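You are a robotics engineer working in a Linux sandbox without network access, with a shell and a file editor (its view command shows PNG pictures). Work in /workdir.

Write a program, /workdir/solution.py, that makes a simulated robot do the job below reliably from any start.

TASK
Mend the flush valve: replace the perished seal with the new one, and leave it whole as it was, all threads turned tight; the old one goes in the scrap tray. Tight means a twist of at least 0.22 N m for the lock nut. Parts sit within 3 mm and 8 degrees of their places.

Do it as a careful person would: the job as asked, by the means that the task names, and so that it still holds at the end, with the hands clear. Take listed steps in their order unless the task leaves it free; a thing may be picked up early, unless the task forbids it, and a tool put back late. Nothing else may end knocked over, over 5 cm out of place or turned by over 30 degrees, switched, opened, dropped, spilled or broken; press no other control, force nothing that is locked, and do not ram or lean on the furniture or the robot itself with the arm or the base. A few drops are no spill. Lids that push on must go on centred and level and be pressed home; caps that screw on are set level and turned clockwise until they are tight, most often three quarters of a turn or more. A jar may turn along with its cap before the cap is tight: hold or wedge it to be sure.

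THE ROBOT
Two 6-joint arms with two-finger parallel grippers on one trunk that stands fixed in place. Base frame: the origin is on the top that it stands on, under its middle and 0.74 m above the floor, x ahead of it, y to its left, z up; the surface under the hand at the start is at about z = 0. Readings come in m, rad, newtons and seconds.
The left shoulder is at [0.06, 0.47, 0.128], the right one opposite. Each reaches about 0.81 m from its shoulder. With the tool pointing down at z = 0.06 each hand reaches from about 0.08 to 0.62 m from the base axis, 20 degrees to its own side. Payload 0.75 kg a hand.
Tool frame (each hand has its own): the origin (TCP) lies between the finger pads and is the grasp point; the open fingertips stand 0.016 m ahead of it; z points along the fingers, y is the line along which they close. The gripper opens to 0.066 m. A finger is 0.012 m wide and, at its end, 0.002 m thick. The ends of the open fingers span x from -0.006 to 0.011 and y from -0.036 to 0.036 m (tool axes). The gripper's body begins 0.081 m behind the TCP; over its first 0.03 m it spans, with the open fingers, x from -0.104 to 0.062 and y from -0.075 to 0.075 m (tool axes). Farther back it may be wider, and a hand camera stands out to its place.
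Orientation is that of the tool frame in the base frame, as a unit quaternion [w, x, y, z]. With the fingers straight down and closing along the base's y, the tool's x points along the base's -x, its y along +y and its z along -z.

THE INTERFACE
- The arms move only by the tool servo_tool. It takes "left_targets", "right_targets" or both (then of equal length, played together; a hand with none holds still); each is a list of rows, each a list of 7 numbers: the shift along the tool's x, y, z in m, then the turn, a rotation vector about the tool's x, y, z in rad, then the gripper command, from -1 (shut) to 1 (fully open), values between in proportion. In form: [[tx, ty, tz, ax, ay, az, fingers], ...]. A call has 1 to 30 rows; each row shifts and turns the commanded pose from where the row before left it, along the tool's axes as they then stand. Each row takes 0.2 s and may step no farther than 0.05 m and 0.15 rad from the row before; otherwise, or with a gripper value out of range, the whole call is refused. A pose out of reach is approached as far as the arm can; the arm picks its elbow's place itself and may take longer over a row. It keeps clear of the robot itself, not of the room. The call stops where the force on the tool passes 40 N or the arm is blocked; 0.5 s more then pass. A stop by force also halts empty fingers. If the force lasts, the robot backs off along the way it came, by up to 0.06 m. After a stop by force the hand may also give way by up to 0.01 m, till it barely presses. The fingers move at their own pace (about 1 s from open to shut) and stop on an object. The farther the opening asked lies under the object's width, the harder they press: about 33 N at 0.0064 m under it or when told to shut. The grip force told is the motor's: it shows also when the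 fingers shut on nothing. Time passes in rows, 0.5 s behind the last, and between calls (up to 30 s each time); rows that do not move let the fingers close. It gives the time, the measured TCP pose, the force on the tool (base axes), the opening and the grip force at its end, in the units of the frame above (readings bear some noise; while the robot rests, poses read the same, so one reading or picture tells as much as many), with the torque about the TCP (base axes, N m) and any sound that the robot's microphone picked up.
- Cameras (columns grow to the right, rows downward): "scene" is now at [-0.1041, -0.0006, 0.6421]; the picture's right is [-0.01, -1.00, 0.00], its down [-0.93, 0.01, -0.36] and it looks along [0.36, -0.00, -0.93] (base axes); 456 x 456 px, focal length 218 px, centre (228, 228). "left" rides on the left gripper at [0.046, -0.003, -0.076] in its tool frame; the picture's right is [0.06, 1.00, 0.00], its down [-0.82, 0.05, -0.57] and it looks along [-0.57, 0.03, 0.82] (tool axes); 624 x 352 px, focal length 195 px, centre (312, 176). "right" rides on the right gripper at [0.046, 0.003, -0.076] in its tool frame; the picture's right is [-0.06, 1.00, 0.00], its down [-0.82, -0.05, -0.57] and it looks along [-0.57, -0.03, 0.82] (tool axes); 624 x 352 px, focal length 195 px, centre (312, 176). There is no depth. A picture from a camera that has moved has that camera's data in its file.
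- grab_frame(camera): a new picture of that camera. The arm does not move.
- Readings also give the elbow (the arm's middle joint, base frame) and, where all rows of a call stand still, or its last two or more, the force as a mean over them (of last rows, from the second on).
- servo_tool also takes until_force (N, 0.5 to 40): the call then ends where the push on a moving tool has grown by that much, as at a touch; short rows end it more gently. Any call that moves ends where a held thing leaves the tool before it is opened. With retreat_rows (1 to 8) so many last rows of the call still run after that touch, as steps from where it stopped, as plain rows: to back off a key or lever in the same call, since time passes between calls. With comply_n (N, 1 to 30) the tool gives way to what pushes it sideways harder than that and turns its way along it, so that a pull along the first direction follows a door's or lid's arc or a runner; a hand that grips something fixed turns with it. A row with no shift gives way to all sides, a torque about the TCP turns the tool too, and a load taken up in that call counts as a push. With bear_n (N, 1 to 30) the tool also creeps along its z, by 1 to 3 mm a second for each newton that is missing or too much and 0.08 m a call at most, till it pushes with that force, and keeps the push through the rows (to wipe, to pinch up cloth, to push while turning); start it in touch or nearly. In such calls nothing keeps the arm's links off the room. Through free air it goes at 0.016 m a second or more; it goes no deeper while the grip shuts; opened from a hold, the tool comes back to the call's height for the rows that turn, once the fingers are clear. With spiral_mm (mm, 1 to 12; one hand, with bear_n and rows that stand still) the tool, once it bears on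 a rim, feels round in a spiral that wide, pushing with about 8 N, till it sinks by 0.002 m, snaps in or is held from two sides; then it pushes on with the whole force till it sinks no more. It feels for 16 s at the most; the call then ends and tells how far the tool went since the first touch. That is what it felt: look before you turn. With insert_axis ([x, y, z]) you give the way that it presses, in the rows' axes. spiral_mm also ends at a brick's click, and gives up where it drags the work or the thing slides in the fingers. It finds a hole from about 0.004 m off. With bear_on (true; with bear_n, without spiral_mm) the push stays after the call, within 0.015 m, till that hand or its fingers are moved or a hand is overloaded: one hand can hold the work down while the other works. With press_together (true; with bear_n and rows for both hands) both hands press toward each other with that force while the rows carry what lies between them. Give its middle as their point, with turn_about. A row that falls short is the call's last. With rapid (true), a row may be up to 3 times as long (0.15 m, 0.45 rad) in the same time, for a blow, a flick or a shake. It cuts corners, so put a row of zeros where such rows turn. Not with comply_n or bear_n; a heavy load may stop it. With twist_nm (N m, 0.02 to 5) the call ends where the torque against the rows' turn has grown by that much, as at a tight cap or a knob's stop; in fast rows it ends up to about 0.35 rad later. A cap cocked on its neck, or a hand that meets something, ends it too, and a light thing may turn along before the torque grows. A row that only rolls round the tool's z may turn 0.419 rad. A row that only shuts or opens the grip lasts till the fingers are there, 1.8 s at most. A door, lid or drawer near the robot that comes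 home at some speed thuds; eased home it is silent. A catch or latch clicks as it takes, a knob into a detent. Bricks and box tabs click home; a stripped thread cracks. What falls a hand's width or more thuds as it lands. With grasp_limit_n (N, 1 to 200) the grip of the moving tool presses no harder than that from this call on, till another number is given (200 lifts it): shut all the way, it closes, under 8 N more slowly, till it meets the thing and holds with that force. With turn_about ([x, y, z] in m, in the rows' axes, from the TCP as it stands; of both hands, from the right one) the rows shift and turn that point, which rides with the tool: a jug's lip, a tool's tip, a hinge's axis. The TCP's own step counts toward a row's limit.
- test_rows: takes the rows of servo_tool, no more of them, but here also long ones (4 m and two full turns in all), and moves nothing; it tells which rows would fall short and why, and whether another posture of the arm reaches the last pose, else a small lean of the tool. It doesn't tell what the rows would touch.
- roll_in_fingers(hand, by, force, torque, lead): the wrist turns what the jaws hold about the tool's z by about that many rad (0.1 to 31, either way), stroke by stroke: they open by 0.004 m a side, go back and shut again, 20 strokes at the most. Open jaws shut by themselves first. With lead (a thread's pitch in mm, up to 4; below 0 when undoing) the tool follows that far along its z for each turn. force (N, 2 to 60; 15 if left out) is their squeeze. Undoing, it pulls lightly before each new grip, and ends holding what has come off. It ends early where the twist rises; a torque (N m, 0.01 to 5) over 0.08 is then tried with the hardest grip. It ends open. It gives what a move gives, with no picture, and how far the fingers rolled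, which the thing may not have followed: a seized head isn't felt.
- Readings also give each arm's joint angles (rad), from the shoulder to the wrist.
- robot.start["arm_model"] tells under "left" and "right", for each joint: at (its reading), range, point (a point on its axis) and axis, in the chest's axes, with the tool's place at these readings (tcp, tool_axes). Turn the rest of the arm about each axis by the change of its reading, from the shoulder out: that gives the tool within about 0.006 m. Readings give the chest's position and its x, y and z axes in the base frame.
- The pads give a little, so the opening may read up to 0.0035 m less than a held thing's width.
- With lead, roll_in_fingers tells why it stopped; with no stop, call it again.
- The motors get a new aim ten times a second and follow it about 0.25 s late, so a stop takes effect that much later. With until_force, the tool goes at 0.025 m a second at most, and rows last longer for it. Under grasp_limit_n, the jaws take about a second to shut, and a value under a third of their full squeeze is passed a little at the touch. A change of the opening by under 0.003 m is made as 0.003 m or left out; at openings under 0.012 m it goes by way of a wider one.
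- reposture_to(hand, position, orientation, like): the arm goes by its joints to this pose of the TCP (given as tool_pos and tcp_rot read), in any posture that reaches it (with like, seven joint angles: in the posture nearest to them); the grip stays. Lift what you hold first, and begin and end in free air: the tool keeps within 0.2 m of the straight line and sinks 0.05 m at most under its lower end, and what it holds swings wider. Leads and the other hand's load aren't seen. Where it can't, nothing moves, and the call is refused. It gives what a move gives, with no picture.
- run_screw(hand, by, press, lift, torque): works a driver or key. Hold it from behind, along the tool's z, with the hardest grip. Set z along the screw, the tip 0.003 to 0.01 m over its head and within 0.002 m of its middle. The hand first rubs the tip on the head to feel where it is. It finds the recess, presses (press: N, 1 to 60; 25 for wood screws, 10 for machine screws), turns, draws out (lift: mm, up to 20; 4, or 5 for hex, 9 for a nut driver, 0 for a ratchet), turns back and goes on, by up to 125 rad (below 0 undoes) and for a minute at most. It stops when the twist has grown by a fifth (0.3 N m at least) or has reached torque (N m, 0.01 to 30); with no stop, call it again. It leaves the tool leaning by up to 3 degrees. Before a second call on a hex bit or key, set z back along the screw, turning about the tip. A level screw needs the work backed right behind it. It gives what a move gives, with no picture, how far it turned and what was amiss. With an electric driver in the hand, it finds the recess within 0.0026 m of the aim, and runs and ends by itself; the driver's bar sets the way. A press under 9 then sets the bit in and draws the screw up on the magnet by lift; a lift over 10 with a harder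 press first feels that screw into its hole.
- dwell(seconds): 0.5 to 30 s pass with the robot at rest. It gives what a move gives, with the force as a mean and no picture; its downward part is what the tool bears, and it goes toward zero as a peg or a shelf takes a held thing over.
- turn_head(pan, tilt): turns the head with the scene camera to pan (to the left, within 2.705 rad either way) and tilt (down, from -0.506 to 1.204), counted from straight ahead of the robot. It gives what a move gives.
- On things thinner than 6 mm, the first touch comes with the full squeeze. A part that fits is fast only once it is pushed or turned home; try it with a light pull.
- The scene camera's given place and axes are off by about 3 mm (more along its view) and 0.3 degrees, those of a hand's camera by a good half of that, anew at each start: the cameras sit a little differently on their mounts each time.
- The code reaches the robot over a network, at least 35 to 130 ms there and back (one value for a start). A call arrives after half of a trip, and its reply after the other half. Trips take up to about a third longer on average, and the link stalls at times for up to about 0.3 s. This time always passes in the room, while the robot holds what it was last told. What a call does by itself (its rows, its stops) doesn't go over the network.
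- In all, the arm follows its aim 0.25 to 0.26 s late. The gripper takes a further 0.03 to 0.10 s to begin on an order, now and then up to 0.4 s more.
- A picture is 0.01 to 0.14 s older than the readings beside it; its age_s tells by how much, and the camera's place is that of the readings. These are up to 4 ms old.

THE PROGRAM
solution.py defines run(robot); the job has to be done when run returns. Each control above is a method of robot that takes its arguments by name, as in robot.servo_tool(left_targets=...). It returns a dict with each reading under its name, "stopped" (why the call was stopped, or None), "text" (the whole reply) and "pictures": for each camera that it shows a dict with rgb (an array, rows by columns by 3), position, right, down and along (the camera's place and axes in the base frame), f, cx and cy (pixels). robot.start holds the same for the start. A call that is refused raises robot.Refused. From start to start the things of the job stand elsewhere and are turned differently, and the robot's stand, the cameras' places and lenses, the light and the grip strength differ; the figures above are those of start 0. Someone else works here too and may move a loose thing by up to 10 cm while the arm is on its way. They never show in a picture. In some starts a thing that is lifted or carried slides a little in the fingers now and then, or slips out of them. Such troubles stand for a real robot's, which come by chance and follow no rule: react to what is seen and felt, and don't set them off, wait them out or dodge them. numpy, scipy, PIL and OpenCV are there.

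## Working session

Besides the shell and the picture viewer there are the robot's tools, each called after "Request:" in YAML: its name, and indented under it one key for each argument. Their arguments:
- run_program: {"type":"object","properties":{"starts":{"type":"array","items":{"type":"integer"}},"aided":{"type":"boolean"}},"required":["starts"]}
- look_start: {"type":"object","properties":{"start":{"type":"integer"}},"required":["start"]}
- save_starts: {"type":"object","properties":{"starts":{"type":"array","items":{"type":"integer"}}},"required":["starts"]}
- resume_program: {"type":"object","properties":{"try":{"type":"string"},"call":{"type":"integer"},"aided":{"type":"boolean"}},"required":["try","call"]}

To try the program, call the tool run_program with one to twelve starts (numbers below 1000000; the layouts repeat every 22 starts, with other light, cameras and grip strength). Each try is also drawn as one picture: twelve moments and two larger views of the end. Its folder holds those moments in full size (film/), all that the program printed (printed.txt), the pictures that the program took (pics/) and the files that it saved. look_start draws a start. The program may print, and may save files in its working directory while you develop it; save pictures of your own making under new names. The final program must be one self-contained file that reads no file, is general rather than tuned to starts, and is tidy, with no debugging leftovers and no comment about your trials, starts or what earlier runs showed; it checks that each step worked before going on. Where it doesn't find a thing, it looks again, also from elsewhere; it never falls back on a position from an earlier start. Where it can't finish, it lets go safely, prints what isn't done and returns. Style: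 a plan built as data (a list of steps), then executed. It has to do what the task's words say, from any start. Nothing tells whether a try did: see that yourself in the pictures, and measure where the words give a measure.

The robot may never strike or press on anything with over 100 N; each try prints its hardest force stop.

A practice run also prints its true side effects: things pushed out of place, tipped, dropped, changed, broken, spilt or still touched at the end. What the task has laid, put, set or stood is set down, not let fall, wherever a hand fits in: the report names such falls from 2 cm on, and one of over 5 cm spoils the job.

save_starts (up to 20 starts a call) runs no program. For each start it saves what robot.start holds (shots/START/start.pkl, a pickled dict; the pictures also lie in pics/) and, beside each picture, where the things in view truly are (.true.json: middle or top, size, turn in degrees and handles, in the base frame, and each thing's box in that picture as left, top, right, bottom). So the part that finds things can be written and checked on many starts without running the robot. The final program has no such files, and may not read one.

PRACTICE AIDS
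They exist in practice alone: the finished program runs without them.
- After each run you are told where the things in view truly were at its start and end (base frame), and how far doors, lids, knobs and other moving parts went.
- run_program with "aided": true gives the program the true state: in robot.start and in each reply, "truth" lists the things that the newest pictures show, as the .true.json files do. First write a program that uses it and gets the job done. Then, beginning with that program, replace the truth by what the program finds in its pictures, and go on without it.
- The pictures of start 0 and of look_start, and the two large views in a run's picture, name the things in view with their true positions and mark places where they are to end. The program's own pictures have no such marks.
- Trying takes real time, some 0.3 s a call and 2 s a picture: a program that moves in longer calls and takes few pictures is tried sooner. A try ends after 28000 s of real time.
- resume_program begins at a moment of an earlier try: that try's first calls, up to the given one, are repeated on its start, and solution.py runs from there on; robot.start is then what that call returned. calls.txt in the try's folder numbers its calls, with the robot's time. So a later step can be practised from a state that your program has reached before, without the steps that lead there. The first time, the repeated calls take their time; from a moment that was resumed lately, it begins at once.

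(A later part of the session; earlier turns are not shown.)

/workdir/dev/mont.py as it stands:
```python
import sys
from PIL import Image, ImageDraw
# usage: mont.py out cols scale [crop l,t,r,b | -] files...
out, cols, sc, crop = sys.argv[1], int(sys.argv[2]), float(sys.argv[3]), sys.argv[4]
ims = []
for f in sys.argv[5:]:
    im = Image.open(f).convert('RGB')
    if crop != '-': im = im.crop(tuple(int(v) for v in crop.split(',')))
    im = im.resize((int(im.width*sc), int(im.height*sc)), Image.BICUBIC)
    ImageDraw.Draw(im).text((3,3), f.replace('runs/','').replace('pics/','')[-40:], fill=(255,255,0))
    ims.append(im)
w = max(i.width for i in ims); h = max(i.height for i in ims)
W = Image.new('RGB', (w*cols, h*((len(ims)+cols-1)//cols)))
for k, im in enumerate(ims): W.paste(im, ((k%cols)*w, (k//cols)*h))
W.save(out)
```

```bash
cd /workdir; cut -c1-170 runs/012_start7/printed.txt | sed -n '151,330p'
```

```text
[152 205s]   take old seal w 0.0566 gf 28.2 F [ 2.1  4.3 -0.5] T [10. -6.  1.]
[153 206s]   move [  38.6 -148.    80.6] miss [0.4 1.1 1.4] F [-0.1 -0.8 -3.5] foot 76.7
[154 -1s]   load old seal ov0.56 sh0.39 su0 n89 grip [ 1.7 -0.   8.7] [38.3  0.1] [  31.9 -147.5   76.7] y0 t0.1 T(35 -149 76 y90 t0)
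[154 -1s]   sight stand True ov1.00 sh0.79 su0 n202 moved [-0.   0.2  0.1] [  31.3 -148.5    0.3] y0 t0.1 T(35 -150 0 y90 t0)
[155 208s]   move [  38.6 -147.9  115.6] miss [0.2 0.5 0.6] F [ 0.2  0.1 -4.4] foot 111.0
[156 -1s]   load old seal ov0.68 sh0.48 su0 n88 grip [ 1.7 -0.   8.7] [38.3  0.1] [  31.8 -148.   111. ] y0 t0.4 T(34 -150 110 y90 t0)
[156 -1s]   sight stand True ov0.95 sh0.72 su3 n154 moved [0.2 0.2 0.1] [  31.4 -148.4    0.3] y0 t0.1 T(35 -150 0 y90 t0)
[157 210s]   move [  38.8 -147.8  155.6] miss [-0.1 -0.3 -1.4] F [-1.3  0.4 -4.4] foot 148.9
[158 -1s]   load old seal ov0.88 sh0.65 su0 n88 grip [1.7 0.1 9.4] [37.9  0.2] [  31.2 -148.7  148.3] y0 t0.8 T(34 -150 149 y90 t0)
[158 -1s]   sight stand True ov1.00 sh0.74 su4 n133 moved [-0.1 -0.3 -0.4] [  31.3 -148.4    0.3] y0 t0.1 T(35 -150 0 y90 t0)
[159 213s]   move [  39.4 -147.7  206.2] miss [1.7 0.3 0.4] F [ 0.3  0.9 -3.1] foot 200.7
[160 -1s]   load old seal ov0.98 sh0.72 su4 n89 grip [1.2 0.1 9.9] [36.3  0.2] [  33.6 -148.   200. ] y0 t2.8 T(37 -150 201 y90 t0)
[160 -1s]   sight stand True ov1.00 sh0.56 su0 n118 moved [ 0.   0.  -0.2] [  31.3 -148.3    0.3] y0 t0.1 T(35 -150 0 y90 t0)
[161 217s]   move [304.4  -3.3  26.9] miss [-0.2 -2.3 -0.9] F [-3.9 -4.1  1.5] foot 19.2
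[162 -1s]   load old seal ov0.99 sh0.58 su1 n88 grip [1.6 0.1 9.5] [37.6  0.2] [297.7  -2.3  19.8] y-32 t1.3 T(303 -6 19 y58 t3)
[163 218s]   move [304.6  -3.4  15.9] miss [1.2 2.  0.6] F [-7.5 -7.6  1.8] foot 10.4
[164 220s]   move* [304.6  -3.4  10.4] miss [0.4 2.  1.5] F [-0.8 -2.   2.6] foot 5.8
[166 222s]   move [305.1  -1.   46.4] miss [-0.1  0.2 -4.8] F [ 1.2  2.  -4.8] 
[167 -1s]   sight old seal True ov1.00 sh0.70 su2 n105 moved [-0.1  0.1 -1.7] [298.5   2.4  -0. ] y-32 t0.1 T(303 -2 0 y57 t0)
[167 -1s] STEP 8 scrap old seal real 986 offsets [ 3.3 -0.8 10.7 20.2 -4.5 11.8] flex [ 0.  -0.  -1.3 -2.  10.1  0. ] mount [ 0.4  0.  -0.4 -0.3  1.8 -0. ]
[168 228s]   move [ 300.  -422.9  320. ] miss [-5.   0.6  2.8] F [4.5 1.9 5.4] 
[169 234s]   move [300.8  -2.1  60. ] miss [ 0.8  2.8 -7.9] F [-6.5 10.9  0.3] 
[170 -1s]   sight old seal True ov0.99 sh0.36 su1 n105 moved [ 5.4  1.2 -4. ] [298.8   2.2  -0. ] y-32 t0.1 T(303 -2 0 y57 t0)
[171 235s]   move [301.1  -2.3  40. ] miss [3.5 0.8 0.5] F [ 0.6 -0.9  2.4] 
[172 -1s]   sight old seal True ov1.00 sh0.36 su9 n104 moved [ 0.8 -0.4  0.5] [298.7   2.3  -0. ] y-32 t0.1 T(303 -2 0 y57 t0)
[173 236s]   move [300.9  -2.1  15. ] miss [0.5 2.4 2.5] F [ 2.7 -3.4 12.6] 
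[174 237s]   move* [301.5   0.3  16. ] miss [-0.1 -0.6  2. ] F [ 1.4 -1.5 12.5] 
[175 238s]   take old seal w 0.057 gf 29.1 F [ 0.8 -2.4 12.4] T [12. 47. -8.]
[176 239s]   move [297.4  -2.   47.7] miss [-0.   0.1 -7.8] F [-0.6 -1.1 -4.3] foot 22.1
[177 243s]   move [162.6 154.5  97.7] miss [-1.7  0.2  2.5] F [ 2.6 -6.9  0.3] foot 82.5
[178 -1s]   load old seal ov0.97 sh0.91 su2 n93 grip [ 2.3  0.1 19.2] [0.9 0.1] [158.9 154.9  81. ] y23 t1.8 T(161 149 84 y113 t2)
[178 -1s]   sight tray True ov0.98 sh0.94 su5 n54 moved [ 1.8  9.4 -2.4] [162.1 162.2  -0. ] y83 t0.0 T(166 156 0 y82 t0)
[179 244s]   move [164.8 161.8  42.1] miss [0.5 0.8 0.5] F [ 0.2 -1.   2.8] foot 23.5
[180 -1s]   load old seal ov0.97 sh0.76 su2 n93 grip [ 2.5  0.  18.7] [1.4 0. ] [162.6 162.9  23.9] y25 t0.7 T(164 159 24 y114 t2)
[181 245s]   move [165.  161.8  25.6] miss [ 1.4  0.8 -0.6] F [-0.5 -1.2  2.2] foot 6.4
[182 246s]   move* [165.  161.8  20.1] miss [ 1.2 -1.4  0.7] F [ 1.  -0.5  7.3] foot 2.2
[184 249s]   move [166.2 160.4  55.9] miss [-0.3 -0.9 -0.4] F [ 0.1  0.5 -3.9] 
[185 -1s]   sight old seal True ov1.00 sh0.81 su5 n104 moved [-2.   0.1 -1.2] [161.7 160.2   2.8] y24 t0.1 T(164 156 3 y114 t0)
[186 254s]   move [300.  423.1 320. ] miss [-1.1 -5.7  0.2] F [-4.2 -0.8 -4.2] 
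[186 254s] STEP 9 fit new seal real 1080 offsets [-0.3 -1.3 11.2 20.3 -4.5 11.8] flex [ 0.   0.  -1.3 -1.4 10.1  0. ] mount [ 0.4  0.1 -0.5 -0.3  1.7 -0. ]
[187 260s]   move [159.3 -64.5  75.5] miss [-2.1 -0.9 -3.8] F [-3.6 -7.6  0.8] 
[188 -1s]   sight new seal True ov0.88 sh0.82 su1 n105 moved [1.4 3.3 0.2] [152.9 -61.6  24.3] y0 t0.0 T(156 -64 24 y80 t0)
[189 260s]   move [160.5 -61.3  55.5] miss [ 1.4 -2.  -1.7] F [0.4 0.6 2.5] 
[190 -1s]   sight new seal True ov0.86 sh0.80 su1 n105 moved [0.1 0.1 0.1] [153.  -61.6  24.3] y0 t0.0 T(156 -64 24 y80 t0)
[191 262s]   move [160.6 -61.3  30.5] miss [-1.5  0.5  0.2] F [ 1.3 -0.5  2.1] 
[192 -1s]   sight new seal True ov0.88 sh0.79 su6 n101 moved [-0.6 -0.3 -0.2] [152.6 -61.9  24.3] y0 t0.0 T(156 -64 24 y80 t0)
[193 262s]   settle 1 calls [-1.   0.8  0.4] -> [-0.5 -0.1  0.4] lean [-5.4  4.2  4.6]
[194 264s]   take new seal w 0.0557 gf 31.6 F [1.1 1.2 1. ] T [-12.   8.  -2.]
[195 265s]   move [160.2 -61.5  60.4] miss [ 1.5  1.  -2.8] F [-0.7 -0.3 -5. ] foot 51.5
[196 268s]   move [  85.3 -144.2  206.5] miss [-1.3 -0.5  0.9] F [4.2 6.8 0.6] foot 201.3
[197 -1s]   load new seal ov1.00 sh0.97 su5 n88 grip [ 0.8  0.1 10.4] [36.4 -0. ] [  76.4 -145.3  200.2] y3 t2.3 T(78 -147 200 y83 t1)
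[197 -1s]   sight stand True ov0.98 sh0.54 su0 n46 moved [ 0.1  0.2 -0.1] [  32.5 -148.7    0.4] y-0 t0.1 T(35 -150 0 y90 t0)
[198 270s]   move [  40.2 -148.1  207.9] miss [ 0.2 -0.7 -1. ] F [2.1 6.  1.3] foot 199.4
[199 270s]   move [  40.2 -148.1  199.9] miss [ 0.1 -0.5 -0.1] F [-0.4 -0.6  2. ] foot 192.3
[199 270s]   settle 0 calls [ 0.1 -0.5 -0.1] -> [ 0.1 -0.5 -0.1] lean [0. 0. 0.]
[200 272s]   move* [  40.1 -148.1  189.9] miss [0.2 0.4 1.7] F [-0.3  0.8  1.7] foot 184.0
[201 274s]   move* [  40.  -148.2  156.9] miss [0.6 0.9 1. ] F [0.6 0.9 3.3] foot 150.4
[202 276s]   move* [  40.  -148.1  123.4] miss [1.1 0.7 0.3] F [-0.8  0.6  3.8] foot 116.1
[203 278s]   move* [  39.9 -148.2   89.1] miss [ 0.1 -1.1 -0.5] F [0.4 1.2 4.1] foot 80.9
[204 280s]   move* [  39.8 -148.2   62.3] miss [ 0.7 -0.5  1.6] F [ 1.5 -2.   7.2] foot 56.3
[206 283s]   move [  40.6 -148.7   83.5] miss [ 0.7  1.  -0.2] F [-0.4 -0.1 -3.9] 
[207 -1s]   sight stand True ov0.96 sh0.80 su1 n392 moved [ 0.2 -0.5 -0.2] [  32.7 -149.1    0.4] y0 t0.1 T(35 -150 0 y90 t0)
[207 -1s]   gauge new seal True ov0.70 sh0.61 su31 n105 z 56.3 -> 56.1 T(36 -150 56 y81 t0)
[208 285s]   move [  41.1 -147.5  233. ] miss [-0.3  0.1 -1.8] F [ 1.2  0.8 -3.1] 
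[208 285s] STEP 10 fit tube real 1191 offsets [-0.3 -2.2 11.5 20.5 -4.1 13.5] flex [ 0.   0.1 -1.2 -1.5  9.3  0. ] mount [ 0.4  0.1 -0.5 -0.2  1.8 -0. ]
[209 289s]   move [ 326.8 -401.   133.9] miss [-0.1  4.   0.1] F [-5.1 -0.2 -1.2] 
[210 -1s]   sight tube True ov0.92 sh0.76 su2 n161 moved [-0.4 -0.3 -0.8] [ 326.7 -401.2   -0.2] y-48 t0.1 T(328 -404 0 y37 t0)
[211 290s]   move [ 326.7 -401.2  113.8] miss [-1.1 -0.1  0.4] F [0.2 0.4 2.2] 
[212 -1s]   sight tube True ov0.91 sh0.71 su1 n160 moved [ 0.2  0.1 -0. ] [ 326.8 -401.1   -0.2] y-48 t0.1 T(328 -404 0 y37 t0)
[213 292s]   move [ 326.8 -401.1   88.8] miss [-0.   0.3  0. ] F [0.4 0.4 2.9] 
[214 -1s]   sight tube True ov0.93 sh0.71 su1 n161 moved [-0.1  0.2  0.1] [ 326.7 -401.    -0.2] y-48 t0.1 T(328 -404 0 y37 t0)
[214 -1s]   settle 0 calls [ 0.1  0.1 -0.1] -> [ 0.1  0.1 -0.1] lean [3.8 1.  3.3]
[215 293s]   take tube w 0.0256 gf 26.2 F [2.7 0.9 5.4] T [-5. 10.  0.]
[216 294s]   move [ 326.6 -401.4  118.2] miss [-0.5 -0.5  1.4] F [ 0.5 -0.1 -3.8] foot 31.2
[217 299s]   move [  77.8 -146.7  288.9] miss [ 0.1  1.  -3. ] F [ 0.6 -5.5 -5.7] foot 197.5
[218 -1s]   load tube ov0.96 sh0.71 su1 n130 grip [-0.7 -0.1 88.9] [-0.1  0.1] [  79.9 -146.2  197. ] y-60 t0.8 T(80 -147 197 y25 t1)
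[218 -1s]   sight stand True ov0.97 sh0.75 su1 n360 moved [-0.  -0.2 -0.2] [  32.6 -149.     0.4] y0 t0.1 T(35 -150 0 y90 t0)
[219 301s]   move [  32.3 -149.   289.3] miss [ 0.5 -0.5 -0.9] F [ 0.5 -1.4 -4.3] foot 199.6
[220 301s]   move [  31.5 -149.1  281.2] miss [ 0.   0.6 -0.5] F [0.6 6.5 2.7] foot 191.9
[222 303s]   move [  31.9 -149.2  281.2] miss [-0.5 -0.5  0.7] F [ 0.2 -2.8 -3.7] foot 193.2
[225 305s]   settle 5 calls [-0.3  0.7 -0.5] -> [ 0.1 -0.5  1.3] lean [-1.  -0.1 -4.1]
[226 307s]   move* [  31.8 -149.1  271.2] miss [0.1 0.3 0.1] F [-1.5  7.1  2.8] foot 182.5
[227 309s]   move* [  31.7 -148.8  236.7] miss [0.1 0.5 0.3] F [-0.8  5.9  2.7] foot 148.2
[228 311s]   move* [  31.7 -148.9  202.5] miss [ 0.9  0.4 -1.5] F [-0.4  0.5  2.2] foot 112.2
[229 314s]   move* [  31.9 -149.2  166.4] miss [ 0.8 -1.1  0.5] F [0.4 1.6 3. ] foot 78.2
[230 315s]   move* [  31.8 -149.4  148.1] miss [0.8 0.1 1.8] F [0.2 0.6 8.7] foot 61.0
[232 318s]   move [  32.8 -149.3  169.8] miss [1.6 1.  0.8] F [-0.8  0.1 -3.5] 
[233 -1s]   sight stand True ov0.96 sh0.68 su0 n571 moved [-0.4  0.1  0.1] [  32.4 -148.9    0.4] y0 t0.2 T(35 -150 0 y90 t0)
[233 -1s]   gauge tube False ov0.86 sh0.55 su0 n162 z 61.0 -> 61.0 T(36 -150 61 y24 t0)
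[233 -1s] LENIENT gauge tube
[234 319s]   move [  34.5 -148.4  233. ] miss [ 0.8  1.4 -0.3] F [-1.1 -0.1 -2.9] 
[234 319s] STEP 11 fit cage real 1323 offsets [-0.4 -2.8 12.  20.8 -4.3 13. ] flex [ 0.   0.2 -1.3 -2.1  9.2  0. ] mount [ 0.4  0.  -0.6 -0.3  1.7 -0. ]
[235 323s]   move [ 342.8 -301.1  127.9] miss [ 1.3 -0.5  2.4] F [-4.9 -2.6 -1.8] 
[236 -1s]   sight cage True ov0.89 sh0.82 su1 n189 moved [ 0.7 -0.3 -0.2] [ 343.1 -301.3   -0.1] y-32 t0.0 T(345 -304 0 y56 t0)
[237 324s]   move [ 343.1 -301.3  107.9] miss [-0.7  0.8 -0.1] F [ 0.1 -0.6  2.5] 
[238 -1s]   sight cage True ov0.92 sh0.78 su1 n183 moved [-0.3  0.1  0. ] [ 343.  -301.3   -0.1] y-32 t0.0 T(345 -304 0 y56 t0)
[239 326s]   move [ 343.  -301.3   82.9] miss [-0.  -0.4 -1.2] F [-0.1  0.4  2.7] 
[240 -1s]   sight cage True ov0.88 sh0.72 su3 n180 moved [-0.   0.5  0.2] [ 343.  -301.1   -0.1] y-32 t0.0 T(345 -304 0 y56 t0)
[242 328s]   move [ 343.  -301.1   82.9] miss [-0.4 -0.5  0.8] F [ 0.3  0.1 -2.8] 
[242 328s]   settle 2 calls [ 0.  -0.9 -1.4] -> [-0.4 -0.5  0.8] lean [-0.6  1.9  5.4]
[243 328s]   take cage w 0.0467 gf 29.0 F [-0.8 -0.7 -0.5] T [ 7. -7. 10.]
[244 330s]   move [ 343.  -301.4  114.5] miss [ 0.3  0.2 -0.5] F [-0.2  0.3 -4.6] foot 29.4
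[245 334s]   move [  92.7 -145.4  285. ] miss [ 0.5 -0.1 -2.4] F [ 0.4 -6.1 -5.2] foot 198.1
[246 -1s]   load cage ov0.97 sh0.71 su0 n149 grip [ 0.1 -0.  85.4] [-0.1  0. ] [  93.9 -146.4  197.3] y-60 t0.8 T(95 -147 197 y28 t1)
[246 -1s]   sight stand True ov0.96 sh0.72 su5 n399 moved [ 0.4 -0.4 -1. ] [  32.4 -149.1    0.3] y-0 t0.2 T(35 -150 0 y90 t0)
[247 336s]   move [  33.2 -149.1  285.7] miss [-0.1 -1.3 -0.2] F [0.2 6.5 2. ] foot 200.2
[248 338s]   move [  33.2 -149.8  203.7] miss [ 0.2 -0.8 -0.3] F [-0.8 -0.2  1.8] foot 118.0
[250 340s]   move [  33.1 -149.9  203.7] miss [0.3 0.7 2. ] F [-0.3 -4.8 -3.8] foot 120.3
[251 341s]   move [  33.1 -149.9  203.7] miss [ 0.3  0.8 -0.4] F [0.9 1.4 1.4] foot 118.0
[253 342s]   settle 5 calls [ 0.3 -0.8 -0.3] -> [ 0.5  0.4 -0.4] lean [ 2.   0.2 -3. ]
[254 344s]   move* [  33.1 -150.   193.7] miss [ 1.   0.2 -1.6] F [0.7 0.6 2.2] foot 106.8
[255 346s]   move* [  32.8 -149.9  157.5] miss [ 0.9  1.4 -0.6] F [0.6 0.7 0.9] foot 71.6
[256 348s]   move* [  32.6 -150.   122.2] miss [ 1.4 -0.   0.8] F [-0.1 -0.2  2. ] foot 37.7
[257 349s]   move* [  32.7 -150.3  117.7] miss [1.  0.8 2.6] F [ 0.6  3.2 11.8] foot 35.0
[259 352s]   move [  33.7 -149.5  140.3] miss [ 0.4 -1.   0.5] F [-0.7  0.6 -4.5] 
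[260 -1s]   sight stand True ov0.94 sh0.68 su3 n524 moved [-0.9  0.1  0.8] [  31.8 -149.1    0.5] y-0 t0.3 T(35 -150 0 y90 t0)
[260 -1s]   gauge cage False ov0.76 sh0.61 su1 n183 z 35.0 -> 35.0 T(36 -150 34 y27 t0)
[260 -1s] LENIENT gauge cage
[261 353s]   move [  34.4 -150.5  233. ] miss [0.9 1.  0.3] F [ 0.   1.9 -4.2] 
[261 353s] STEP 12 fit float real 1444 offsets [-0.8 -3.2 13.6 21.5 -4.  13.4] flex [ 0.   0.3 -1.7 -2.   9.1  0. ] mount [ 0.4  0.  -0.5 -0.3  1.7 -0. ]
[262 358s]   move [ 238.2 -372.7   66. ] miss [1.9 2.2 1.6] F [-3.8 -1.1 -1.1] 
[263 -1s]   sight float True ov0.98 sh0.73 su0 n125 moved [-0.2 -0.2  0.2] [ 238.  -372.8   -0. ] y-19 t0.0 T(240 -375 0 y69 t0)
[264 359s]   move [ 238.  -372.8   46. ] miss [-0.8 -0.5  1.1] F [ 1.5 -0.7  2.8] 
[265 -1s]   sight float True ov1.00 sh0.69 su2 n125 moved [-0.3 -0.2 -0.1] [ 238.  -372.8   -0. ] y-19 t0.0 T(240 -375 0 y69 t0)
[266 361s]   move [ 238.  -372.8   21. ] miss [ 0.8 -0.4  0.1] F [-0.5  1.8  2.3] 
[267 -1s]   sight float True ov1.00 sh0.70 su0 n118 moved [-0.1 -0.1 -0.1] [ 238.  -372.8   -0. ] y-19 t0.0 T(240 -375 0 y69 t0)
[268 362s]   settle 1 calls [ 0.9 -0.3  0.2] -> [ 0.1 -0.4  0.3] lean [-1.3  4.7 -2.9]
[269 363s]   take float w 0.0547 gf 28.6 F [0.3 1.1 0.5] T [ -1. -11.  -2.]
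[270 364s]   move [ 237.2 -372.2   51.2] miss [-0.5  0.3  0.4] F [-0.5 -0.2 -4.9] foot 30.4
[271 369s]   move [  77.6 -147.7  221.7] miss [-1.1  1.3 -3.6] F [-0.2 -5.3 -3.6] foot 196.8
[272 -1s]   load float ov1.00 sh0.64 su0 n106 grip [-0.6 -0.  21.7] [0.3 0.5] [  77.3 -146.6  196.4] y-60 t1.1 T(79 -148 195 y28 t1)
[272 -1s]   sight stand True ov0.93 sh0.64 su3 n405 moved [ 0.6  0.2 -0.8] [  32.1 -149.     0.3] y0 t0.3 T(35 -150 0 y90 t0)
[273 370s]   move [  32.6 -149.3  222. ] miss [ 1.5 -1.8 -1.3] F [0.  6.  2.1] foot 199.0
[274 372s]   move [  32.4 -149.5  187. ] miss [ 0.7 -0.8  0.5] F [0.6 0.3 1.6] foot 165.8
[275 373s]   settle 1 calls [ 0.7 -0.8  0.5] -> [-0.3  0.   0.5] lean [ 3.6  4.3 -0.6]
[276 374s]   move* [  32.4 -149.5  177. ] miss [-0.2  0.4 -0. ] F [-1.1  0.1  2. ] foot 155.3
[277 376s]   move* [  32.3 -149.6  142.4] miss [ 0.4  0.4 -0.3] F [-0.3 -0.2  3. ] foot 120.4
[278 377s]   move* [  32.2 -149.6  134. ] miss [ 0.5 -0.2  2.5] F [-0.1  1.8 12.3] foot 114.8
[280 380s]   move [  33.1 -149.6  157.1] miss [ 0.6 -0.4 -0.4] F [-0.8  0.  -4.4] 
[281 -1s]   sight stand True ov0.93 sh0.68 su1 n487 moved [ 0.2 -0.1  0.1] [  32.2 -149.1    0.4] y0 t0.3 T(35 -150 0 y90 t0)
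[281 -1s]   gauge float True ov0.76 sh0.52 su1 n125 z 114.8 -> 114.6 T(36 -151 114 y27 t0)
[282 381s]   move [  33.6 -150.   233. ] miss [0.1 0.1 2. ] F [-0.8  0.2 -4.1] 
[282 381s] STEP 13 fit head real 1548 offsets [-0.6 -3.3 12.3 21.2 -4.1 13.2] flex [ 0.   0.3 -1.3 -2.3  9.   0. ] mount [ 0.4  0.  -0.6 -0.4  1.7  0. ]
[283 386s]   move [ 250.  -284.6   64.9] miss [2.7 2.4 1.4] F [-3.9 -1.9  0.2] 
[284 -1s]   sight head True ov0.83 sh0.49 su1 n101 moved [-0.   0.4 -0.3] [ 250.  -284.4   -0.1] y-19 t0.1 T(252 -287 0 y69 t0)
[285 387s]   move [ 250.  -284.4   44.9] miss [-2.  -1.4  0.2] F [0.9 0.3 2. ] 
[286 -1s]   sight head True ov0.90 sh0.44 su2 n101 moved [ 0.2 -0.2  0.4] [ 250.1 -284.5   -0. ] y-19 t0.2 T(252 -287 0 y69 t0)
[287 388s]   move [ 250.1 -284.5   20. ] miss [ 0.3  0.4 -0. ] F [0.9 0.8 3.2] 
[288 -1s]   sight head True ov0.96 sh0.48 su4 n102 moved [-0.5  0.   0.1] [ 250.  -284.4   -0. ] y-19 t0.3 T(252 -287 0 y69 t0)
[291 390s]   settle 3 calls [ 0.8  0.3 -0.1] -> [-0.5  0.3  0.6] lean [ 0.8  8.1 -0.5]
[292 392s]   take head w 0.0448 gf 29.3 F [-0.7 -2.5 -0.9] T [ 8. -2.  5.]
[293 393s]   move [ 250.3 -285.2   50.6] miss [1.  1.  0.7] F [-0.5 -0.2 -3.5] foot 30.7
[294 398s]   move [  77.9 -146.4  220.9] miss [-0.5 -0.7 -2.9] F [ 0.9 -5.8 -3.1] foot 197.5
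[295 -1s]   load head ov0.98 sh0.56 su1 n82 grip [-0.2 -0.  21.2] [-0.6 -0. ] [  77.6 -147.5  196.9] y-60 t1.1 T(80 -148 196 y28 t1)
[295 -1s]   sight stand True ov0.96 sh0.70 su1 n399 moved [ 0.3 -0.6 -0. ] [  32.4 -149.1    0.3] y0 t0.3 T(35 -150 0 y90 t0)
[296 399s]   move [  33.2 -149.3  221.5] miss [ 0.7  1.  -1.6] F [0.2 4.9 0.3] foot 198.7
[297 400s]   move [  33.  -149.2  213.5] miss [-0.1  0.5  0.1] F [0.3 6.2 2.2] foot 192.4
[299 401s]   settle 2 calls [-0.1  0.5  0.1] -> [-0.3  0.1 -0.5] lean [-1.8 -2.2  0.1]
[300 403s]   move* [  32.9 -149.2  203.5] miss [-0.2 -0.4 -0.7] F [-1.2  0.2  3. ] foot 181.7
[301 405s]   move* [  32.8 -149.2  172.5] miss [-0.  -0.5  2.4] F [-1.3  0.8  9. ] foot 153.7
[303 407s]   move [  32.7 -149.7  194.9] miss [ 1.   0.4 -0.2] F [-0.5  1.  -4.2] 
[304 -1s]   sight stand True ov0.97 sh0.70 su1 n482 moved [ 0.3  0.4 -0.3] [  32.6 -148.8    0.3] y-0 t0.3 T(35 -150 0 y90 t0)
[304 -1s]   gauge head True ov0.98 sh0.72 su1 n101 z 153.7 -> 153.0 T(36 -151 153 y28 t0)
[305 408s]   move [  33.7 -149.4  233. ] miss [-0.3 -0.3 -0.8] F [-1.6  0.6 -3.7] 
[305 408s] STEP 14 fit nut real 1658 offsets [-0.7 -3.6 11.  21.1 -4.6 13.6] flex [ 0.   0.3 -1.  -2.3  8.9  0. ] mount [ 0.4  0.  -0.5 -0.3  1.8 -0. ]
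[306 413s]   move [ 175.4 -291.9   63. ] miss [ 1.2 -1.1  3.8] F [ 1.8  3.6 -0.2] 
[307 -1s]   sight nut True ov1.00 sh0.53 su1 n87 moved [0.2 0.6 0.2] [ 175.5 -291.6    0. ] y130 t0.1 T(178 -293 0 y45 t0)
[308 414s]   move [ 175.5 -291.6   43. ] miss [-0.1  0.5  0.1] F [0.8 0.6 3.2] 
[309 -1s]   sight nut True ov1.00 sh0.52 su2 n88 moved [0.2 0.4 0.3] [ 175.5 -291.6    0.1] y130 t0.1 T(178 -293 0 y45 t0)
[310 415s]   move [ 175.5 -291.6   18.1] miss [-0.1  0.4 -1.3] F [0.5 2.4 2.2] 
[311 -1s]   sight nut True ov1.00 sh0.55 su5 n88 moved [-0.4 -0.5 -0.3] [ 175.4 -291.7    0.1] y130 t0.2 T(178 -293 0 y45 t0)
[313 417s]   move [ 175.4 -291.7   18.1] miss [1.5 2.5 1.2] F [ 2.4  4.  -1.3] 
[314 418s]   move [ 175.4 -291.7   18.1] miss [-0.4  0.6 -0.5] F [-0.6  1.1  1.9] 
[314 418s]   settle 3 calls [ 0.4  0.9 -1. ] -> [-0.4  0.6 -0.5] lean [-1.   2.3 -6.1]
[315 419s]   take nut w 0.0301 gf 28.2 F [-1.   0.4  2.5] T [ 5. -6. -3.]
[316 420s]   move [ 174.  -293.1   47.1] miss [0.7 1.1 1.2] F [ 0.1 -0.6 -4.8] foot 31.3
[317 426s]   move [  45.9 -190.3  217.3] miss [-2.   1.9 -5.5] F [ 1.1 -4.1 -2.8] foot 194.8
[318 -1s]   load nut ov1.00 sh0.68 su0 n68 grip [-2.3  0.1 17.9] [ 0.8 -0. ] [  44.7 -190.5  194. ] y0 t0.8 T(46 -191 194 y-86 t1)
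[318 -1s]   sight stand True ov0.99 sh0.78 su3 n284 moved [0.  0.2 0.7] [  32.7 -148.8    0.3] y-0 t0.3 T(35 -150 0 y90 t0)
[319 428s]   move [  33.  -147.1  218.2] miss [ 0.8 -2.2  0.1] F [ 1.3 -4.5 -3.6] foot 200.4
```

View /workdir/runs/012_start7/film.png

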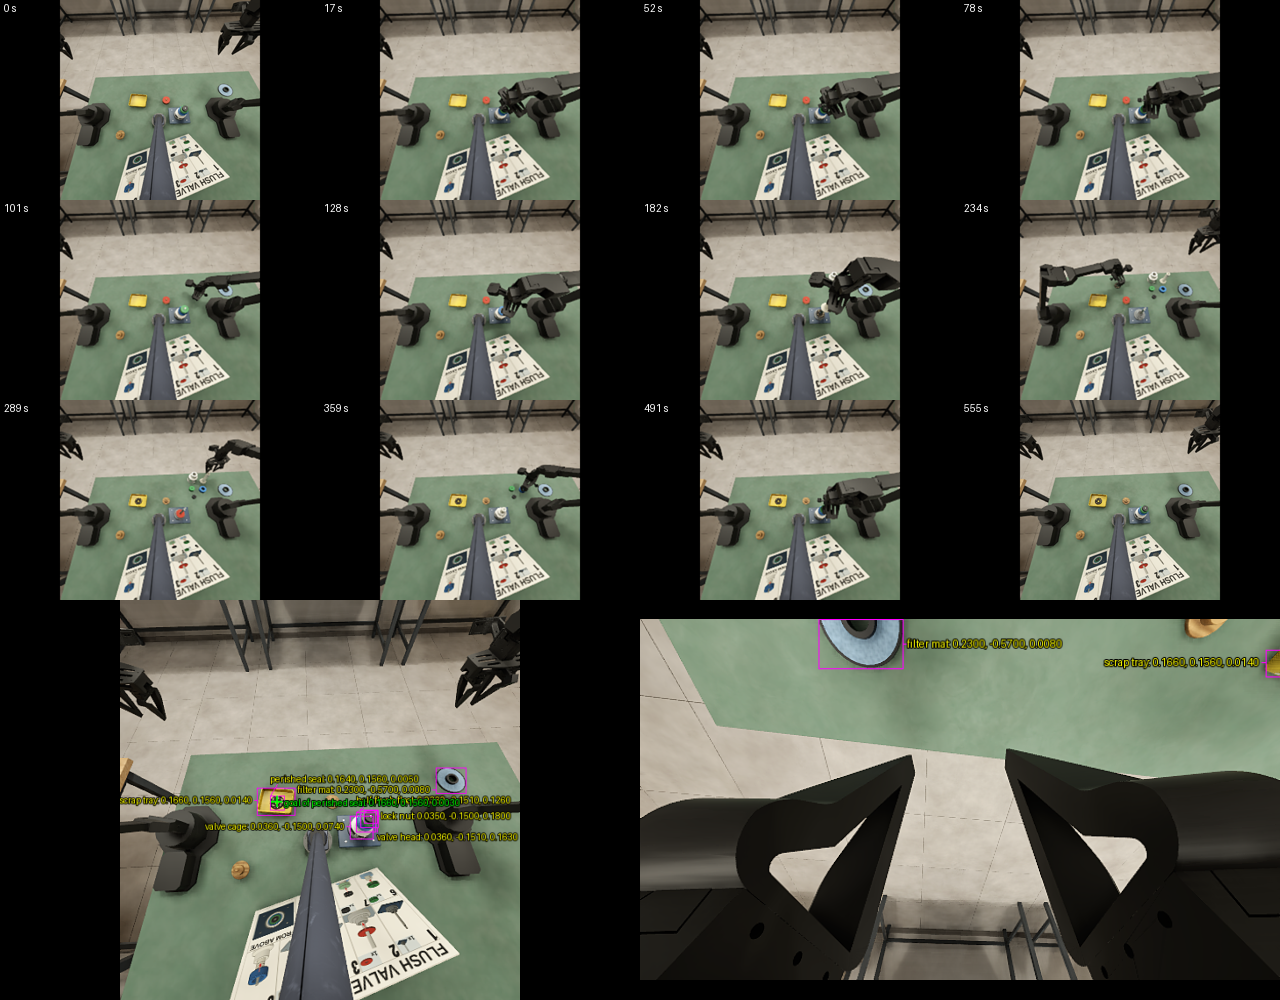

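```bash
cd /workdir; cut -c1-150 runs/012_start7/printed.txt | sed -n '331,470p' | grep -v "sight stand"
```

```text
[320 428s]   move [  32.9 -147.   210.2] miss [-0.   0.8  0.1] F [0.4 0.7 2.5] foot 192.4
[321 429s]   settle 1 calls [-0.   0.8  0.1] -> [ 0.1 -0.1 -0.5] lean [-4.  -0.3 -2. ]
[322 430s]   move* [  32.8 -146.9  200.1] miss [-0.2  0.1  0.5] F [-1.7  0.5  3. ] foot 182.8
[322 430s] STEP 15 screw_on nut real 1740 offsets [-0.6 -3.2 10.4 21.  -4.6 13.4] flex [ 0.   0.2 -0.8 -2.2  9.   0. ] mount [ 0.4  0.1 -0.5 -0.3  1.5
[323 431s]   move* [  32.6 -146.8  198.1] miss [-0.4 -0.5  0.4] F [-0.4  1.5  5.1] foot 180.7
[326 -1s]   gauge nut True ov1.00 sh0.63 su4 n87 z 182.8 -> 182.0 T(35 -150 180 y-86 t0)
[327 438s]   move [  33.3 -148.5  200.2] miss [ 1.3  0.2 -0.3] F [ 0.1  0.  -4.5] 
[331 441s]   settle 5 calls [-0.3  1.3 -3.6] -> [ 0.6  0.8 -0.3] lean [ 2.7  5.1 -3.8]
[332 443s]   take nut w 0.0298 gf 32.0 F [-0.6  3.6 -0.3] T [-8.  3.  0.]
[333 444s]   move* [  33.3 -148.1  197. ] miss [ 0.  -0.   2.7] F [-0.6  3.5  8.6] foot 182.3
[334 447s]   roll 5.789 {'twist_nm': 0.2} got 5.774 F [0.  2.4 0.9] T [-10. -15.   9.] w 0.0298
[337 -1s]   gauge nut True ov0.95 sh0.60 su2 n88 z 180.8 -> 180.4 T(35 -150 179 y-57 t0)
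[338 453s]   move [  33.2 -148.4  198.5] miss [-0.8 -0.7 -0.2] F [ 0.8 -6.3 -2.4] 
[342 456s]   settle 5 calls [ 0.2 -0.8 -1.5] -> [-0.2  0.7  0.1] lean [ 3.1 -0.2 -2.4]
[343 457s]   take nut w 0.0301 gf 25.9 F [-0.8  3.9  0.8] T [-8.  7.  5.]
[344 458s]   move* [  33.4 -147.7  196.5] miss [ 0.  -0.   2.6] F [-0.4  1.7  8.5] foot 180.6
[345 461s]   roll 5.775 {'twist_nm': 0.2} got 5.764 F [-1.6  3.9  2.8] T [-23.  10.   7.] w 0.0301
[348 -1s]   gauge nut True ov0.98 sh0.59 su2 n88 z 179.2 -> 179.0 T(35 -150 178 y-27 t0)
[348 -1s]   settle 0 calls [ 0.2 -0.4 -1.1] -> [ 0.2 -0.4 -1.1] lean [ 6.1 -1.8 -0. ]
[349 467s]   take nut w 0.0301 gf 26.0 F [ 0.2 -1.1  1.3] T [ 4. 10.  0.]
[350 468s]   move* [  33.2 -148.9  193.6] miss [ 0.2 -0.1  2.3] F [-0.3  4.8  7.2] foot 178.9
[351 472s]   roll 5.790 {'twist_nm': 0.2} got 5.779 F [0.  0.4 3.9] T [-19. -15.   8.] w 0.0301
[354 -1s]   gauge nut True ov0.95 sh0.57 su18 n88 z 177.8 -> 177.6 T(35 -150 177 y2 t0)
[355 478s]   move [  33.4 -148.7  196. ] miss [ 0.6 -0.4 -0.7] F [ 0.  -5.6 -2.5] 
[358 480s]   settle 4 calls [ 0.1 -1.2 -2.6] -> [-0.1 -0.  -0.4] lean [ 0.7  4.7 -0. ]
[359 482s]   take nut w 0.0298 gf 31.7 F [ 1.9 -2.3 -0.7] T [9. 7. 8.]
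[360 483s]   move* [  33.5 -147.5  193. ] miss [-0.3 -0.   3. ] F [-0.6  3.5  9.9] foot 178.4
[361 486s]   roll 5.771 {'twist_nm': 0.2} got 5.761 F [-0.4  1.5  4.4] T [-20. -12.   8.] w 0.0298
[364 -1s]   gauge nut True ov0.97 sh0.59 su41 n88 z 176.5 -> 176.4 T(35 -150 176 y32 t0)
[365 492s]   move [  33.1 -148.7  194.9] miss [ 0.   0.1 -0.4] F [ 0.5 -5.8 -2.8] 
[365 492s]   settle 1 calls [-0.5  0.9 -0.5] -> [ 0.   0.1 -0.4] lean [ 1.6 -0.3  5.3]
[366 493s]   take nut w 0.0301 gf 25.5 F [-0.3 -4.9  0.1] T [11.  8. 11.]
[367 494s]   move* [  33.5 -148.6  192.6] miss [-0.   0.3  2.6] F [0.1 4.6 8.1] foot 177.0
[368 498s]   roll 5.782 {'twist_nm': 0.2} got 5.772 F [-0.7  3.1  4.1] T [-17.   8.  10.] w 0.0301
[371 -1s]   gauge nut True ov0.99 sh0.59 su0 n88 z 175.2 -> 174.8 T(35 -150 175 y61 t0)
[371 -1s]   settle 0 calls [ 0.1 -0.4 -0.6] -> [ 0.1 -0.4 -0.6] lean [ 5.  -4.6 -0. ]
[372 503s]   take nut w 0.0301 gf 25.2 F [ 0.8 -1.4  0. ] T [ 8. 27.  4.]
[373 504s]   move* [  32.8 -149.8  190.1] miss [ 0.  -0.2  2.8] F [-0.4  2.5  8.3] foot 175.6
[374 507s]   roll 4.829 {'twist_nm': 0.2} got 4.820 F [0.3 4.  5.8] T [-35. -10.   8.] w 0.0301
[375 510s]   roll 0.963 {'pace': 0.1, 'twist_nm': 0.15} got 0.967 F [-0.1 -1.9 -0.2] T [10. 10. 13.] w 0.0301
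[378 -1s]   gauge nut True ov0.93 sh0.57 su1 n88 z 173.6 -> 173.4 T(35 -150 174 y91 t0)
[379 515s]   move [  33.2 -149.   191.8] miss [ 0.6 -0.4  0.1] F [ 0.6 -5.1 -3.3] 
[381 517s]   settle 3 calls [ 0.  -1.  -1.8] -> [0.1 0.2 0.3] lean [ 0.3  2.  -7. ]
[382 518s]   take nut w 0.0301 gf 25.5 F [ 0.2 -0.3 -0.3] T [ 3. 31. 10.]
[383 519s]   move* [  33.1 -149.6  189.7] miss [-0.3  0.   2.3] F [0.9 2.9 7.5] foot 173.6
[385 527s] STOPPED stopped in row 4 (right hand): the torque grew by the amount asked; the commanded pose is now the measured one
[385 527s]   roll 5.764 {'pace': 0.1, 'twist_nm': 0.15} got 3.231 F [-0.6 -0.7  0.3] T [  5.  -7. -56.] w 0.0301
[385 527s] STEP 16 tighten nut real 2351 offsets [-0.6 -2.9 10.6 21.  -4.8 13.5] flex [ 0.   0.1 -0.8 -1.9  8.9  0. ] mount [ 0.4  0.1 -0.5 -0.1  1.7 
[388 -1s]   gauge nut True ov0.90 sh0.56 su7 n88 z 172.8 -> 172.4 T(35 -150 173 y-92 t0)
[388 -1s]   settle 0 calls [0.2 0.2 0.1] -> [0.2 0.2 0.1] lean [ 3.9 -2.8 -0. ]
[389 530s]   take nut w 0.0307 gf 28.2 F [ 0.1 -1.3 -0.1] T [  7.  14. -10.]
[390 531s]   move* [  32.8 -149.   186.6] miss [ 0.  -0.3  4.5] F [-1.4 -1.8 15.8] foot 172.4
[391 532s]   roll 0.015 {} got -0.002 F [-0.3 -3.7 14.1] T [-15.  -4.  -1.] w 0.0307
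[392 532s]   roll 0.015 {} got 0.000 F [ 0.1 -3.1 14.6] T [-26.   8.  47.] w 0.0307
[393 533s]   roll 0.015 {} got 0.014 F [ 1.2 -2.8 12.6] T [-27.  -2.  50.] w 0.0307
[394 534s]   roll 0.015 {} got 0.017 F [ 1.6 -1.3 14.4] T [-24.   3.  45.] w 0.0307
[395 535s]   roll 0.015 {} got 0.011 F [ 0.1 -2.  15.8] T [-26.   4.  45.] w 0.0307
[396 536s]   roll 0.015 {} got 0.019 F [ 1.1 -1.1 15. ] T [-23.   2.  41.] w 0.0307
[397 536s]   roll 0.015 {} got 0.012 F [ 0.6  0.9 14.9] T [-30.   3.  40.] w 0.031
[398 537s]   roll 0.015 {} got 0.019 F [ 2.  -1.9 11.9] T [-14.   5.  43.] w 0.031
[399 538s]   roll 0.015 {} got 0.011 F [ 0.6 -1.7 13. ] T [-12.   4.  45.] w 0.031
[400 539s]   roll 0.015 {} got 0.019 F [ 0.6 -1.2 11.6] T [-13.   5.  44.] w 0.031
[401 540s]   roll 0.015 {} got 0.016 F [ 2.3 -1.4 12.3] T [-16.  11.  40.] w 0.031
[402 540s]   roll 0.015 {} got 0.012 F [ 1.1 -2.4 10.6] T [ 6.  9. 42.] w 0.031
[403 541s]   roll 0.015 {} got 0.023 F [ 1.2 -1.8  9.6] T [ 1.  9. 45.] w 0.031
[404 542s]   roll 0.015 {} got 0.012 F [ 0.1  0.2 11.2] T [-12.  12.  37.] w 0.031
[405 543s]   roll 0.015 {} got 0.012 F [ 2.2 -2.3 10. ] T [ 4.  4. 35.] w 0.0307
[406 544s]   roll 0.015 {} got 0.016 F [ 1.3  0.  10.2] T [-4.  3. 32.] w 0.0307
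[407 544s]   roll 0.015 {} got 0.014 F [ 1.3 -2.9 10.8] T [ 4.  9. 36.] w 0.0307
[408 545s]   roll 0.015 {} got 0.014 F [ 0.4 -5.1 11.3] T [ 6. 15. 33.] w 0.0307
[409 546s]   roll 0.015 {} got 0.017 F [ 0.8  0.6 13.5] T [-24.   7.  34.] w 0.0307
[410 547s]   roll 0.015 {} got 0.014 F [ 1.1  0.2 13.2] T [-20.   8.  35.] w 0.0307
[411 -1s]   load nut ov0.87 sh0.60 su3 n67 grip [ 1.2  0.2 16.7] [ 0.2 -0.1] [  32.6 -149.4  173. ] y-15 t1.2 T(35 -150 173 y-96 t0)
[413 549s] STEP 17 clear hands real 2576 offsets [-0.5 -2.9 10.5 20.9 -4.7 13.5] flex [ 0.   0.2 -0.8 -1.9  8.9  0. ] mount [ 0.4  0.1 -0.5 -0.2  1.6 
[414 550s]   move [  35.2 -149.   233. ] miss [ 0.3  0.9 -0.4] F [-0.1  0.4 -3. ] 
[416 555s]   move [ 300.  -422.9  320. ] miss [ 6.4  5.2 -2.7] F [-4.1 -0.3 -4.8] 
[416 555s] END real 2589
```

```bash
cd /workdir; for s in 3 20 10 12 0; do echo == $s; cut -c1-150 runs/012_start$s/printed.txt | grep -E "roll|take|STOPP|TROUB|gauge nut|SOUND" | head -9; done
```

```text
== 3
[9 -1s]   gauge nut True ov0.92 sh0.67 su2 n88 z 173.0 -> 172.3 T(85 -150 173 y90 t0)
[12 13s]   take nut w 0.03 gf 27.0 F [-0.2 -5.4  0.4] T [11. 28. -4.]
[14 15s]   roll -0.250 {'pace': 0.06} got -0.225 F [-1.1  2.4 11.2] T [-17.   7. -48.] w 0.0302
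[17 18s] STOPPED stopped in row 4 (right hand): the held thing left the tool; the commanded pose is now the measured one
[17 18s] TROUBLE the nut slipped out of the fingers
== 20
[11 -1s]   gauge nut True ov0.99 sh0.67 su14 n87 z 173.0 -> 173.5 T(135 -100 173 y90 t0)
[17 22s]   take nut w 0.0309 gf 29.2 F [-1.5 -2.8 -0.9] T [  5. -15.  -4.]
[19 25s]   roll -0.250 {'pace': 0.06} got -0.230 F [-1.2 -1.1  6.1] T [ -2.  -2. -38.] w 0.0301
[22 29s]   roll -5.553 {} got -5.536 F [ 3.6  4.4 -3.4] T [-3. -1. -7.] w 0.0299
[25 -1s]   gauge nut True ov0.95 sh0.64 su1 n88 z 174.7 -> 174.6 T(137 -96 174 y36 t0)
[31 39s]   take nut w 0.0308 gf 28.8 F [ 0.  -2.5 -0.7] T [10. 15.  3.]
[32 42s]   roll -5.787 {} got -5.770 F [1.1 2.5 5.6] T [  0.  12. -12.] w 0.0308
[35 -1s]   gauge nut True ov0.98 sh0.70 su3 n88 z 175.7 -> 175.6 T(137 -96 175 y7 t0)
[36 48s]   take nut w 0.0306 gf 29.0 F [-0.4 -2.5 -0.7] T [10. 11. -1.]
== 10
[13 -1s]   gauge nut True ov0.94 sh0.60 su1 n87 z 173.0 -> 172.4 T(135 -150 173 y90 t0)
[17 16s]   take nut w 0.0309 gf 26.8 F [1.  5.2 2.1] T [-18.  29.   1.]
[19 18s]   roll -0.250 {'pace': 0.06} got -0.227 F [-0.8  0.6  8.1] T [ -6.   8. -53.] w 0.0302
[22 22s]   roll -5.570 {} got -5.553 F [1.7 5.1 1.7] T [-8. 26. -8.] w 0.0302
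[25 -1s]   gauge nut True ov0.94 sh0.49 su1 n88 z 173.6 -> 173.7 T(135 -150 174 y48 t0)
[29 31s]   take nut w 0.03 gf 29.5 F [1.4 2.1 0.1] T [ -2. -27.  -2.]
[30 34s]   roll -5.792 {} got -5.777 F [-0.8 -3.2  0.7] T [ 6. 22. -7.] w 0.03
[33 -1s]   gauge nut True ov0.95 sh0.52 su0 n88 z 174.8 -> 174.9 T(135 -150 175 y19 t0)
[35 41s]   take nut w 0.03 gf 24.1 F [-0.9  0.1  0.1] T [ 5. -8. -8.]
== 12
[12 -1s]   gauge nut True ov0.95 sh0.63 su1 n87 z 173.0 -> 172.7 T(135 -100 173 y90 t0)
[18 23s]   take nut w 0.031 gf 29.3 F [-0.5  1.5  0.7] T [-8. 17.  5.]
[20 25s]   roll -0.250 {'pace': 0.06} got -0.227 F [-2.1 -1.5  7.1] T [  7.   9. -41.] w 0.0301
[23 30s]   roll -5.567 {} got -5.549 F [0.3 2.5 1.8] T [-17.  20. -10.] w 0.0301
[26 -1s]   gauge nut True ov0.97 sh0.54 su1 n87 z 173.8 -> 174.1 T(135 -100 174 y43 t0)
[32 39s]   take nut w 0.0301 gf 32.6 F [-1.1 -1.1  3.6] T [-9. 15. 10.]
[33 43s]   roll -5.787 {} got -5.770 F [0.3 0.7 5.2] T [-18.   0.  -6.] w 0.0301
[36 -1s]   gauge nut True ov0.99 sh0.58 su0 n87 z 175.2 -> 175.1 T(135 -100 175 y14 t0)
[39 50s]   take nut w 0.0301 gf 27.3 F [ 0.9  3.7 -0.2] T [-14.  23.   5.]
== 0
[12 -1s]   gauge nut True ov0.88 sh0.60 su32 n88 z 173.0 -> 172.1 T(35 -150 173 y90 t0)
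[13 15s]   take nut w 0.0303 gf 27.1 F [-0.1  3.2  3.3] T [-33.  27.  10.]
[15 17s]   roll -0.250 {'pace': 0.06} got -0.236 F [-1.5 -0.1 13. ] T [-43.  43. -36.] w 0.0303
[18 22s]   roll -5.563 {} got -5.550 F [-0.1  1.8 -0.5] T [ -4.  30. -12.] w 0.03
[21 -1s]   gauge nut True ov0.95 sh0.54 su10 n88 z 173.2 -> 173.7 T(35 -150 174 y64 t0)
[26 31s]   take nut w 0.03 gf 32.6 F [-0.9  3.   0.1] T [-29.  15.  -7.]
[27 34s]   roll -5.775 {} got -5.760 F [-0.3 -0.2  0.6] T [  3.  37. -13.] w 0.03
[30 -1s]   gauge nut True ov0.95 sh0.54 su0 n88 z 174.9 -> 175.1 T(35 -150 175 y34 t0)
[33 42s]   take nut w 0.03 gf 27.2 F [ 0.5 -4.8  0.1] T [12. 11. -5.]
```

```bash
cd /workdir; for s in 3 20 10; do echo == $s; cut -c1-190 runs/012_start$s/printed.txt | awk '/take nut/{f=1} f{print; n++} n>9{exit}'; done; ls runs/012_start3/pics runs/012_start3/film; tail -5 runs/012_start3/calls.txt | cut -c1-300
```

```text
== 3
[12 13s]   take nut w 0.03 gf 27.0 F [-0.2 -5.4  0.4] T [11. 28. -4.]
[13 14s]   move* [  88.1 -152.6  185.7] miss [0.  0.1 5. ] F [ 0.9  0.9 12.6] foot 173.3
[14 15s]   roll -0.250 {'pace': 0.06} got -0.225 F [-1.1  2.4 11.2] T [-17.   7. -48.] w 0.0302
[15 -1s]   load nut ov0.94 sh0.66 su4 n70 grip [-3.8 -0.4 16.9] [1.9 0.1] [  88.4 -153.5  172.5] y11 t0.7 T(85 -150 173 y90 t0)
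[15 -1s]   sight stand True ov0.98 sh0.70 su3 n345 moved [-0.8  0.  -0.5] [  88.2 -153.5   -0.2] y-2 t0.0 T(85 -150 0 y90 t0)
[17 18s] STOPPED stopped in row 4 (right hand): the held thing left the tool; the commanded pose is now the measured one
[17 18s] TROUBLE the nut slipped out of the fingers
Not done: unscrew nut - the nut slipped out of the fingers
[17 18s] END real 112
== 20
[17 22s]   take nut w 0.0309 gf 29.2 F [-1.5 -2.8 -0.9] T [  5. -15.  -4.]
[18 23s]   move* [139.6 -96.8 188.9] miss [-0.1 -0.5  4. ] F [ 0.1 -2.2 12.7] foot 173.5
[19 25s]   roll -0.250 {'pace': 0.06} got -0.230 F [-1.2 -1.1  6.1] T [ -2.  -2. -38.] w 0.0301
[20 -1s]   load nut ov1.00 sh0.70 su2 n68 grip [-3.5  0.1 18.7] [0.4 0. ] [139.4 -98.2 173.6] y14 t0.5 T(135 -100 173 y90 t0)
[20 -1s]   sight stand True ov0.98 sh0.71 su1 n329 moved [-0.  -0.7 -0.1] [139.5 -98.9  -0. ] y1 t0.1 T(135 -100 0 y90 t0)
[22 29s]   roll -5.553 {} got -5.536 F [ 3.6  4.4 -3.4] T [-3. -1. -7.] w 0.0299
[25 -1s]   sight stand True ov0.95 sh0.73 su14 n463 moved [1.6 4.6 0.2] [141.1 -94.4   0.1] y6 t0.1 T(137 -96 0 y95 t0)
[25 -1s]   gauge nut True ov0.95 sh0.64 su1 n88 z 174.7 -> 174.6 T(137 -96 174 y36 t0)
[26 34s]   move [141.3 -93.7 192.6] miss [-0.8  0.4  1.3] F [-1.3 -7.3 -3.3] 
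[28 36s]   move [141.3 -93.7 192.6] miss [-0.5  0.8  1.9] F [0.6 2.2 1.9] 
== 10
[17 16s]   take nut w 0.0309 gf 26.8 F [1.  5.2 2.1] T [-18.  29.   1.]
[18 16s]   move* [ 136.5 -149.5  187. ] miss [0.  0.2 3.5] F [ 1.   1.4 11.9] foot 171.9
[19 18s]   roll -0.250 {'pace': 0.06} got -0.227 F [-0.8  0.6  8.1] T [ -6.   8. -53.] w 0.0302
[20 -1s]   load nut ov0.90 sh0.62 su2 n68 grip [-1.7 -0.  17.8] [1.9 0. ] [ 136.5 -150.1  171.9] y10 t1.1 T(135 -150 173 y90 t0)
[20 -1s]   sight stand True ov0.96 sh0.62 su1 n335 moved [-0.9  0.1 -0.1] [ 136.3 -150.    -0. ] y-4 t0.0 T(135 -150 0 y90 t0)
[22 22s]   roll -5.570 {} got -5.553 F [1.7 5.1 1.7] T [-8. 26. -8.] w 0.0302
[25 -1s]   sight stand True ov0.94 sh0.63 su0 n488 moved [ 0.2 -0.1 -0.1] [ 136.5 -150.1   -0.1] y-3 t0.0 T(135 -150 0 y90 t0)
[25 -1s]   gauge nut True ov0.94 sh0.49 su1 n88 z 173.6 -> 173.7 T(135 -150 174 y48 t0)
[26 28s]   move [ 136.7 -150.2  191.6] miss [-0.7 -2.  -0.3] F [-1.3 -5.8 -3.3] 
[27 28s]   move [ 136.7 -150.2  191.6] miss [ 0.2 -0.7  0.1] F [-2.1 -6.  -3.3] 
runs/012_start3/film:
00_0s.png
01_0s.png
02_0s.png
03_0s.png
04_5s.png
05_5s.png
06_11s.png
07_11s.png
08_16s.png
09_16s.png
10_18s.png
11_18s.png

runs/012_start3/pics:
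000_left.json
000_left.png
000_right.json
000_right.png
000_scene.json
000_scene.png
001_scene.json
001_scene.png
004_right.json
004_right.png
006_right.json
006_right.png
008_right.json
008_right.png
010_right.json
010_right.png
017_right.json
017_right.png
13 13.6 s servo_tool
14 15.2 s servo_tool
15 15.2 s grab_frame
16 16.1 s servo_tool
17 17.6 s servo_tool
```

```bash
cd /workdir; python3 dev/mont.py /tmp/a.png 2 3 212,60,412,240 runs/012_start3/pics/010_right.png runs/012_start3/pics/017_right.png $(ls runs/012_start7/pics/*_right.png | sed -n '5,6p')
```

```text
(no output)
```

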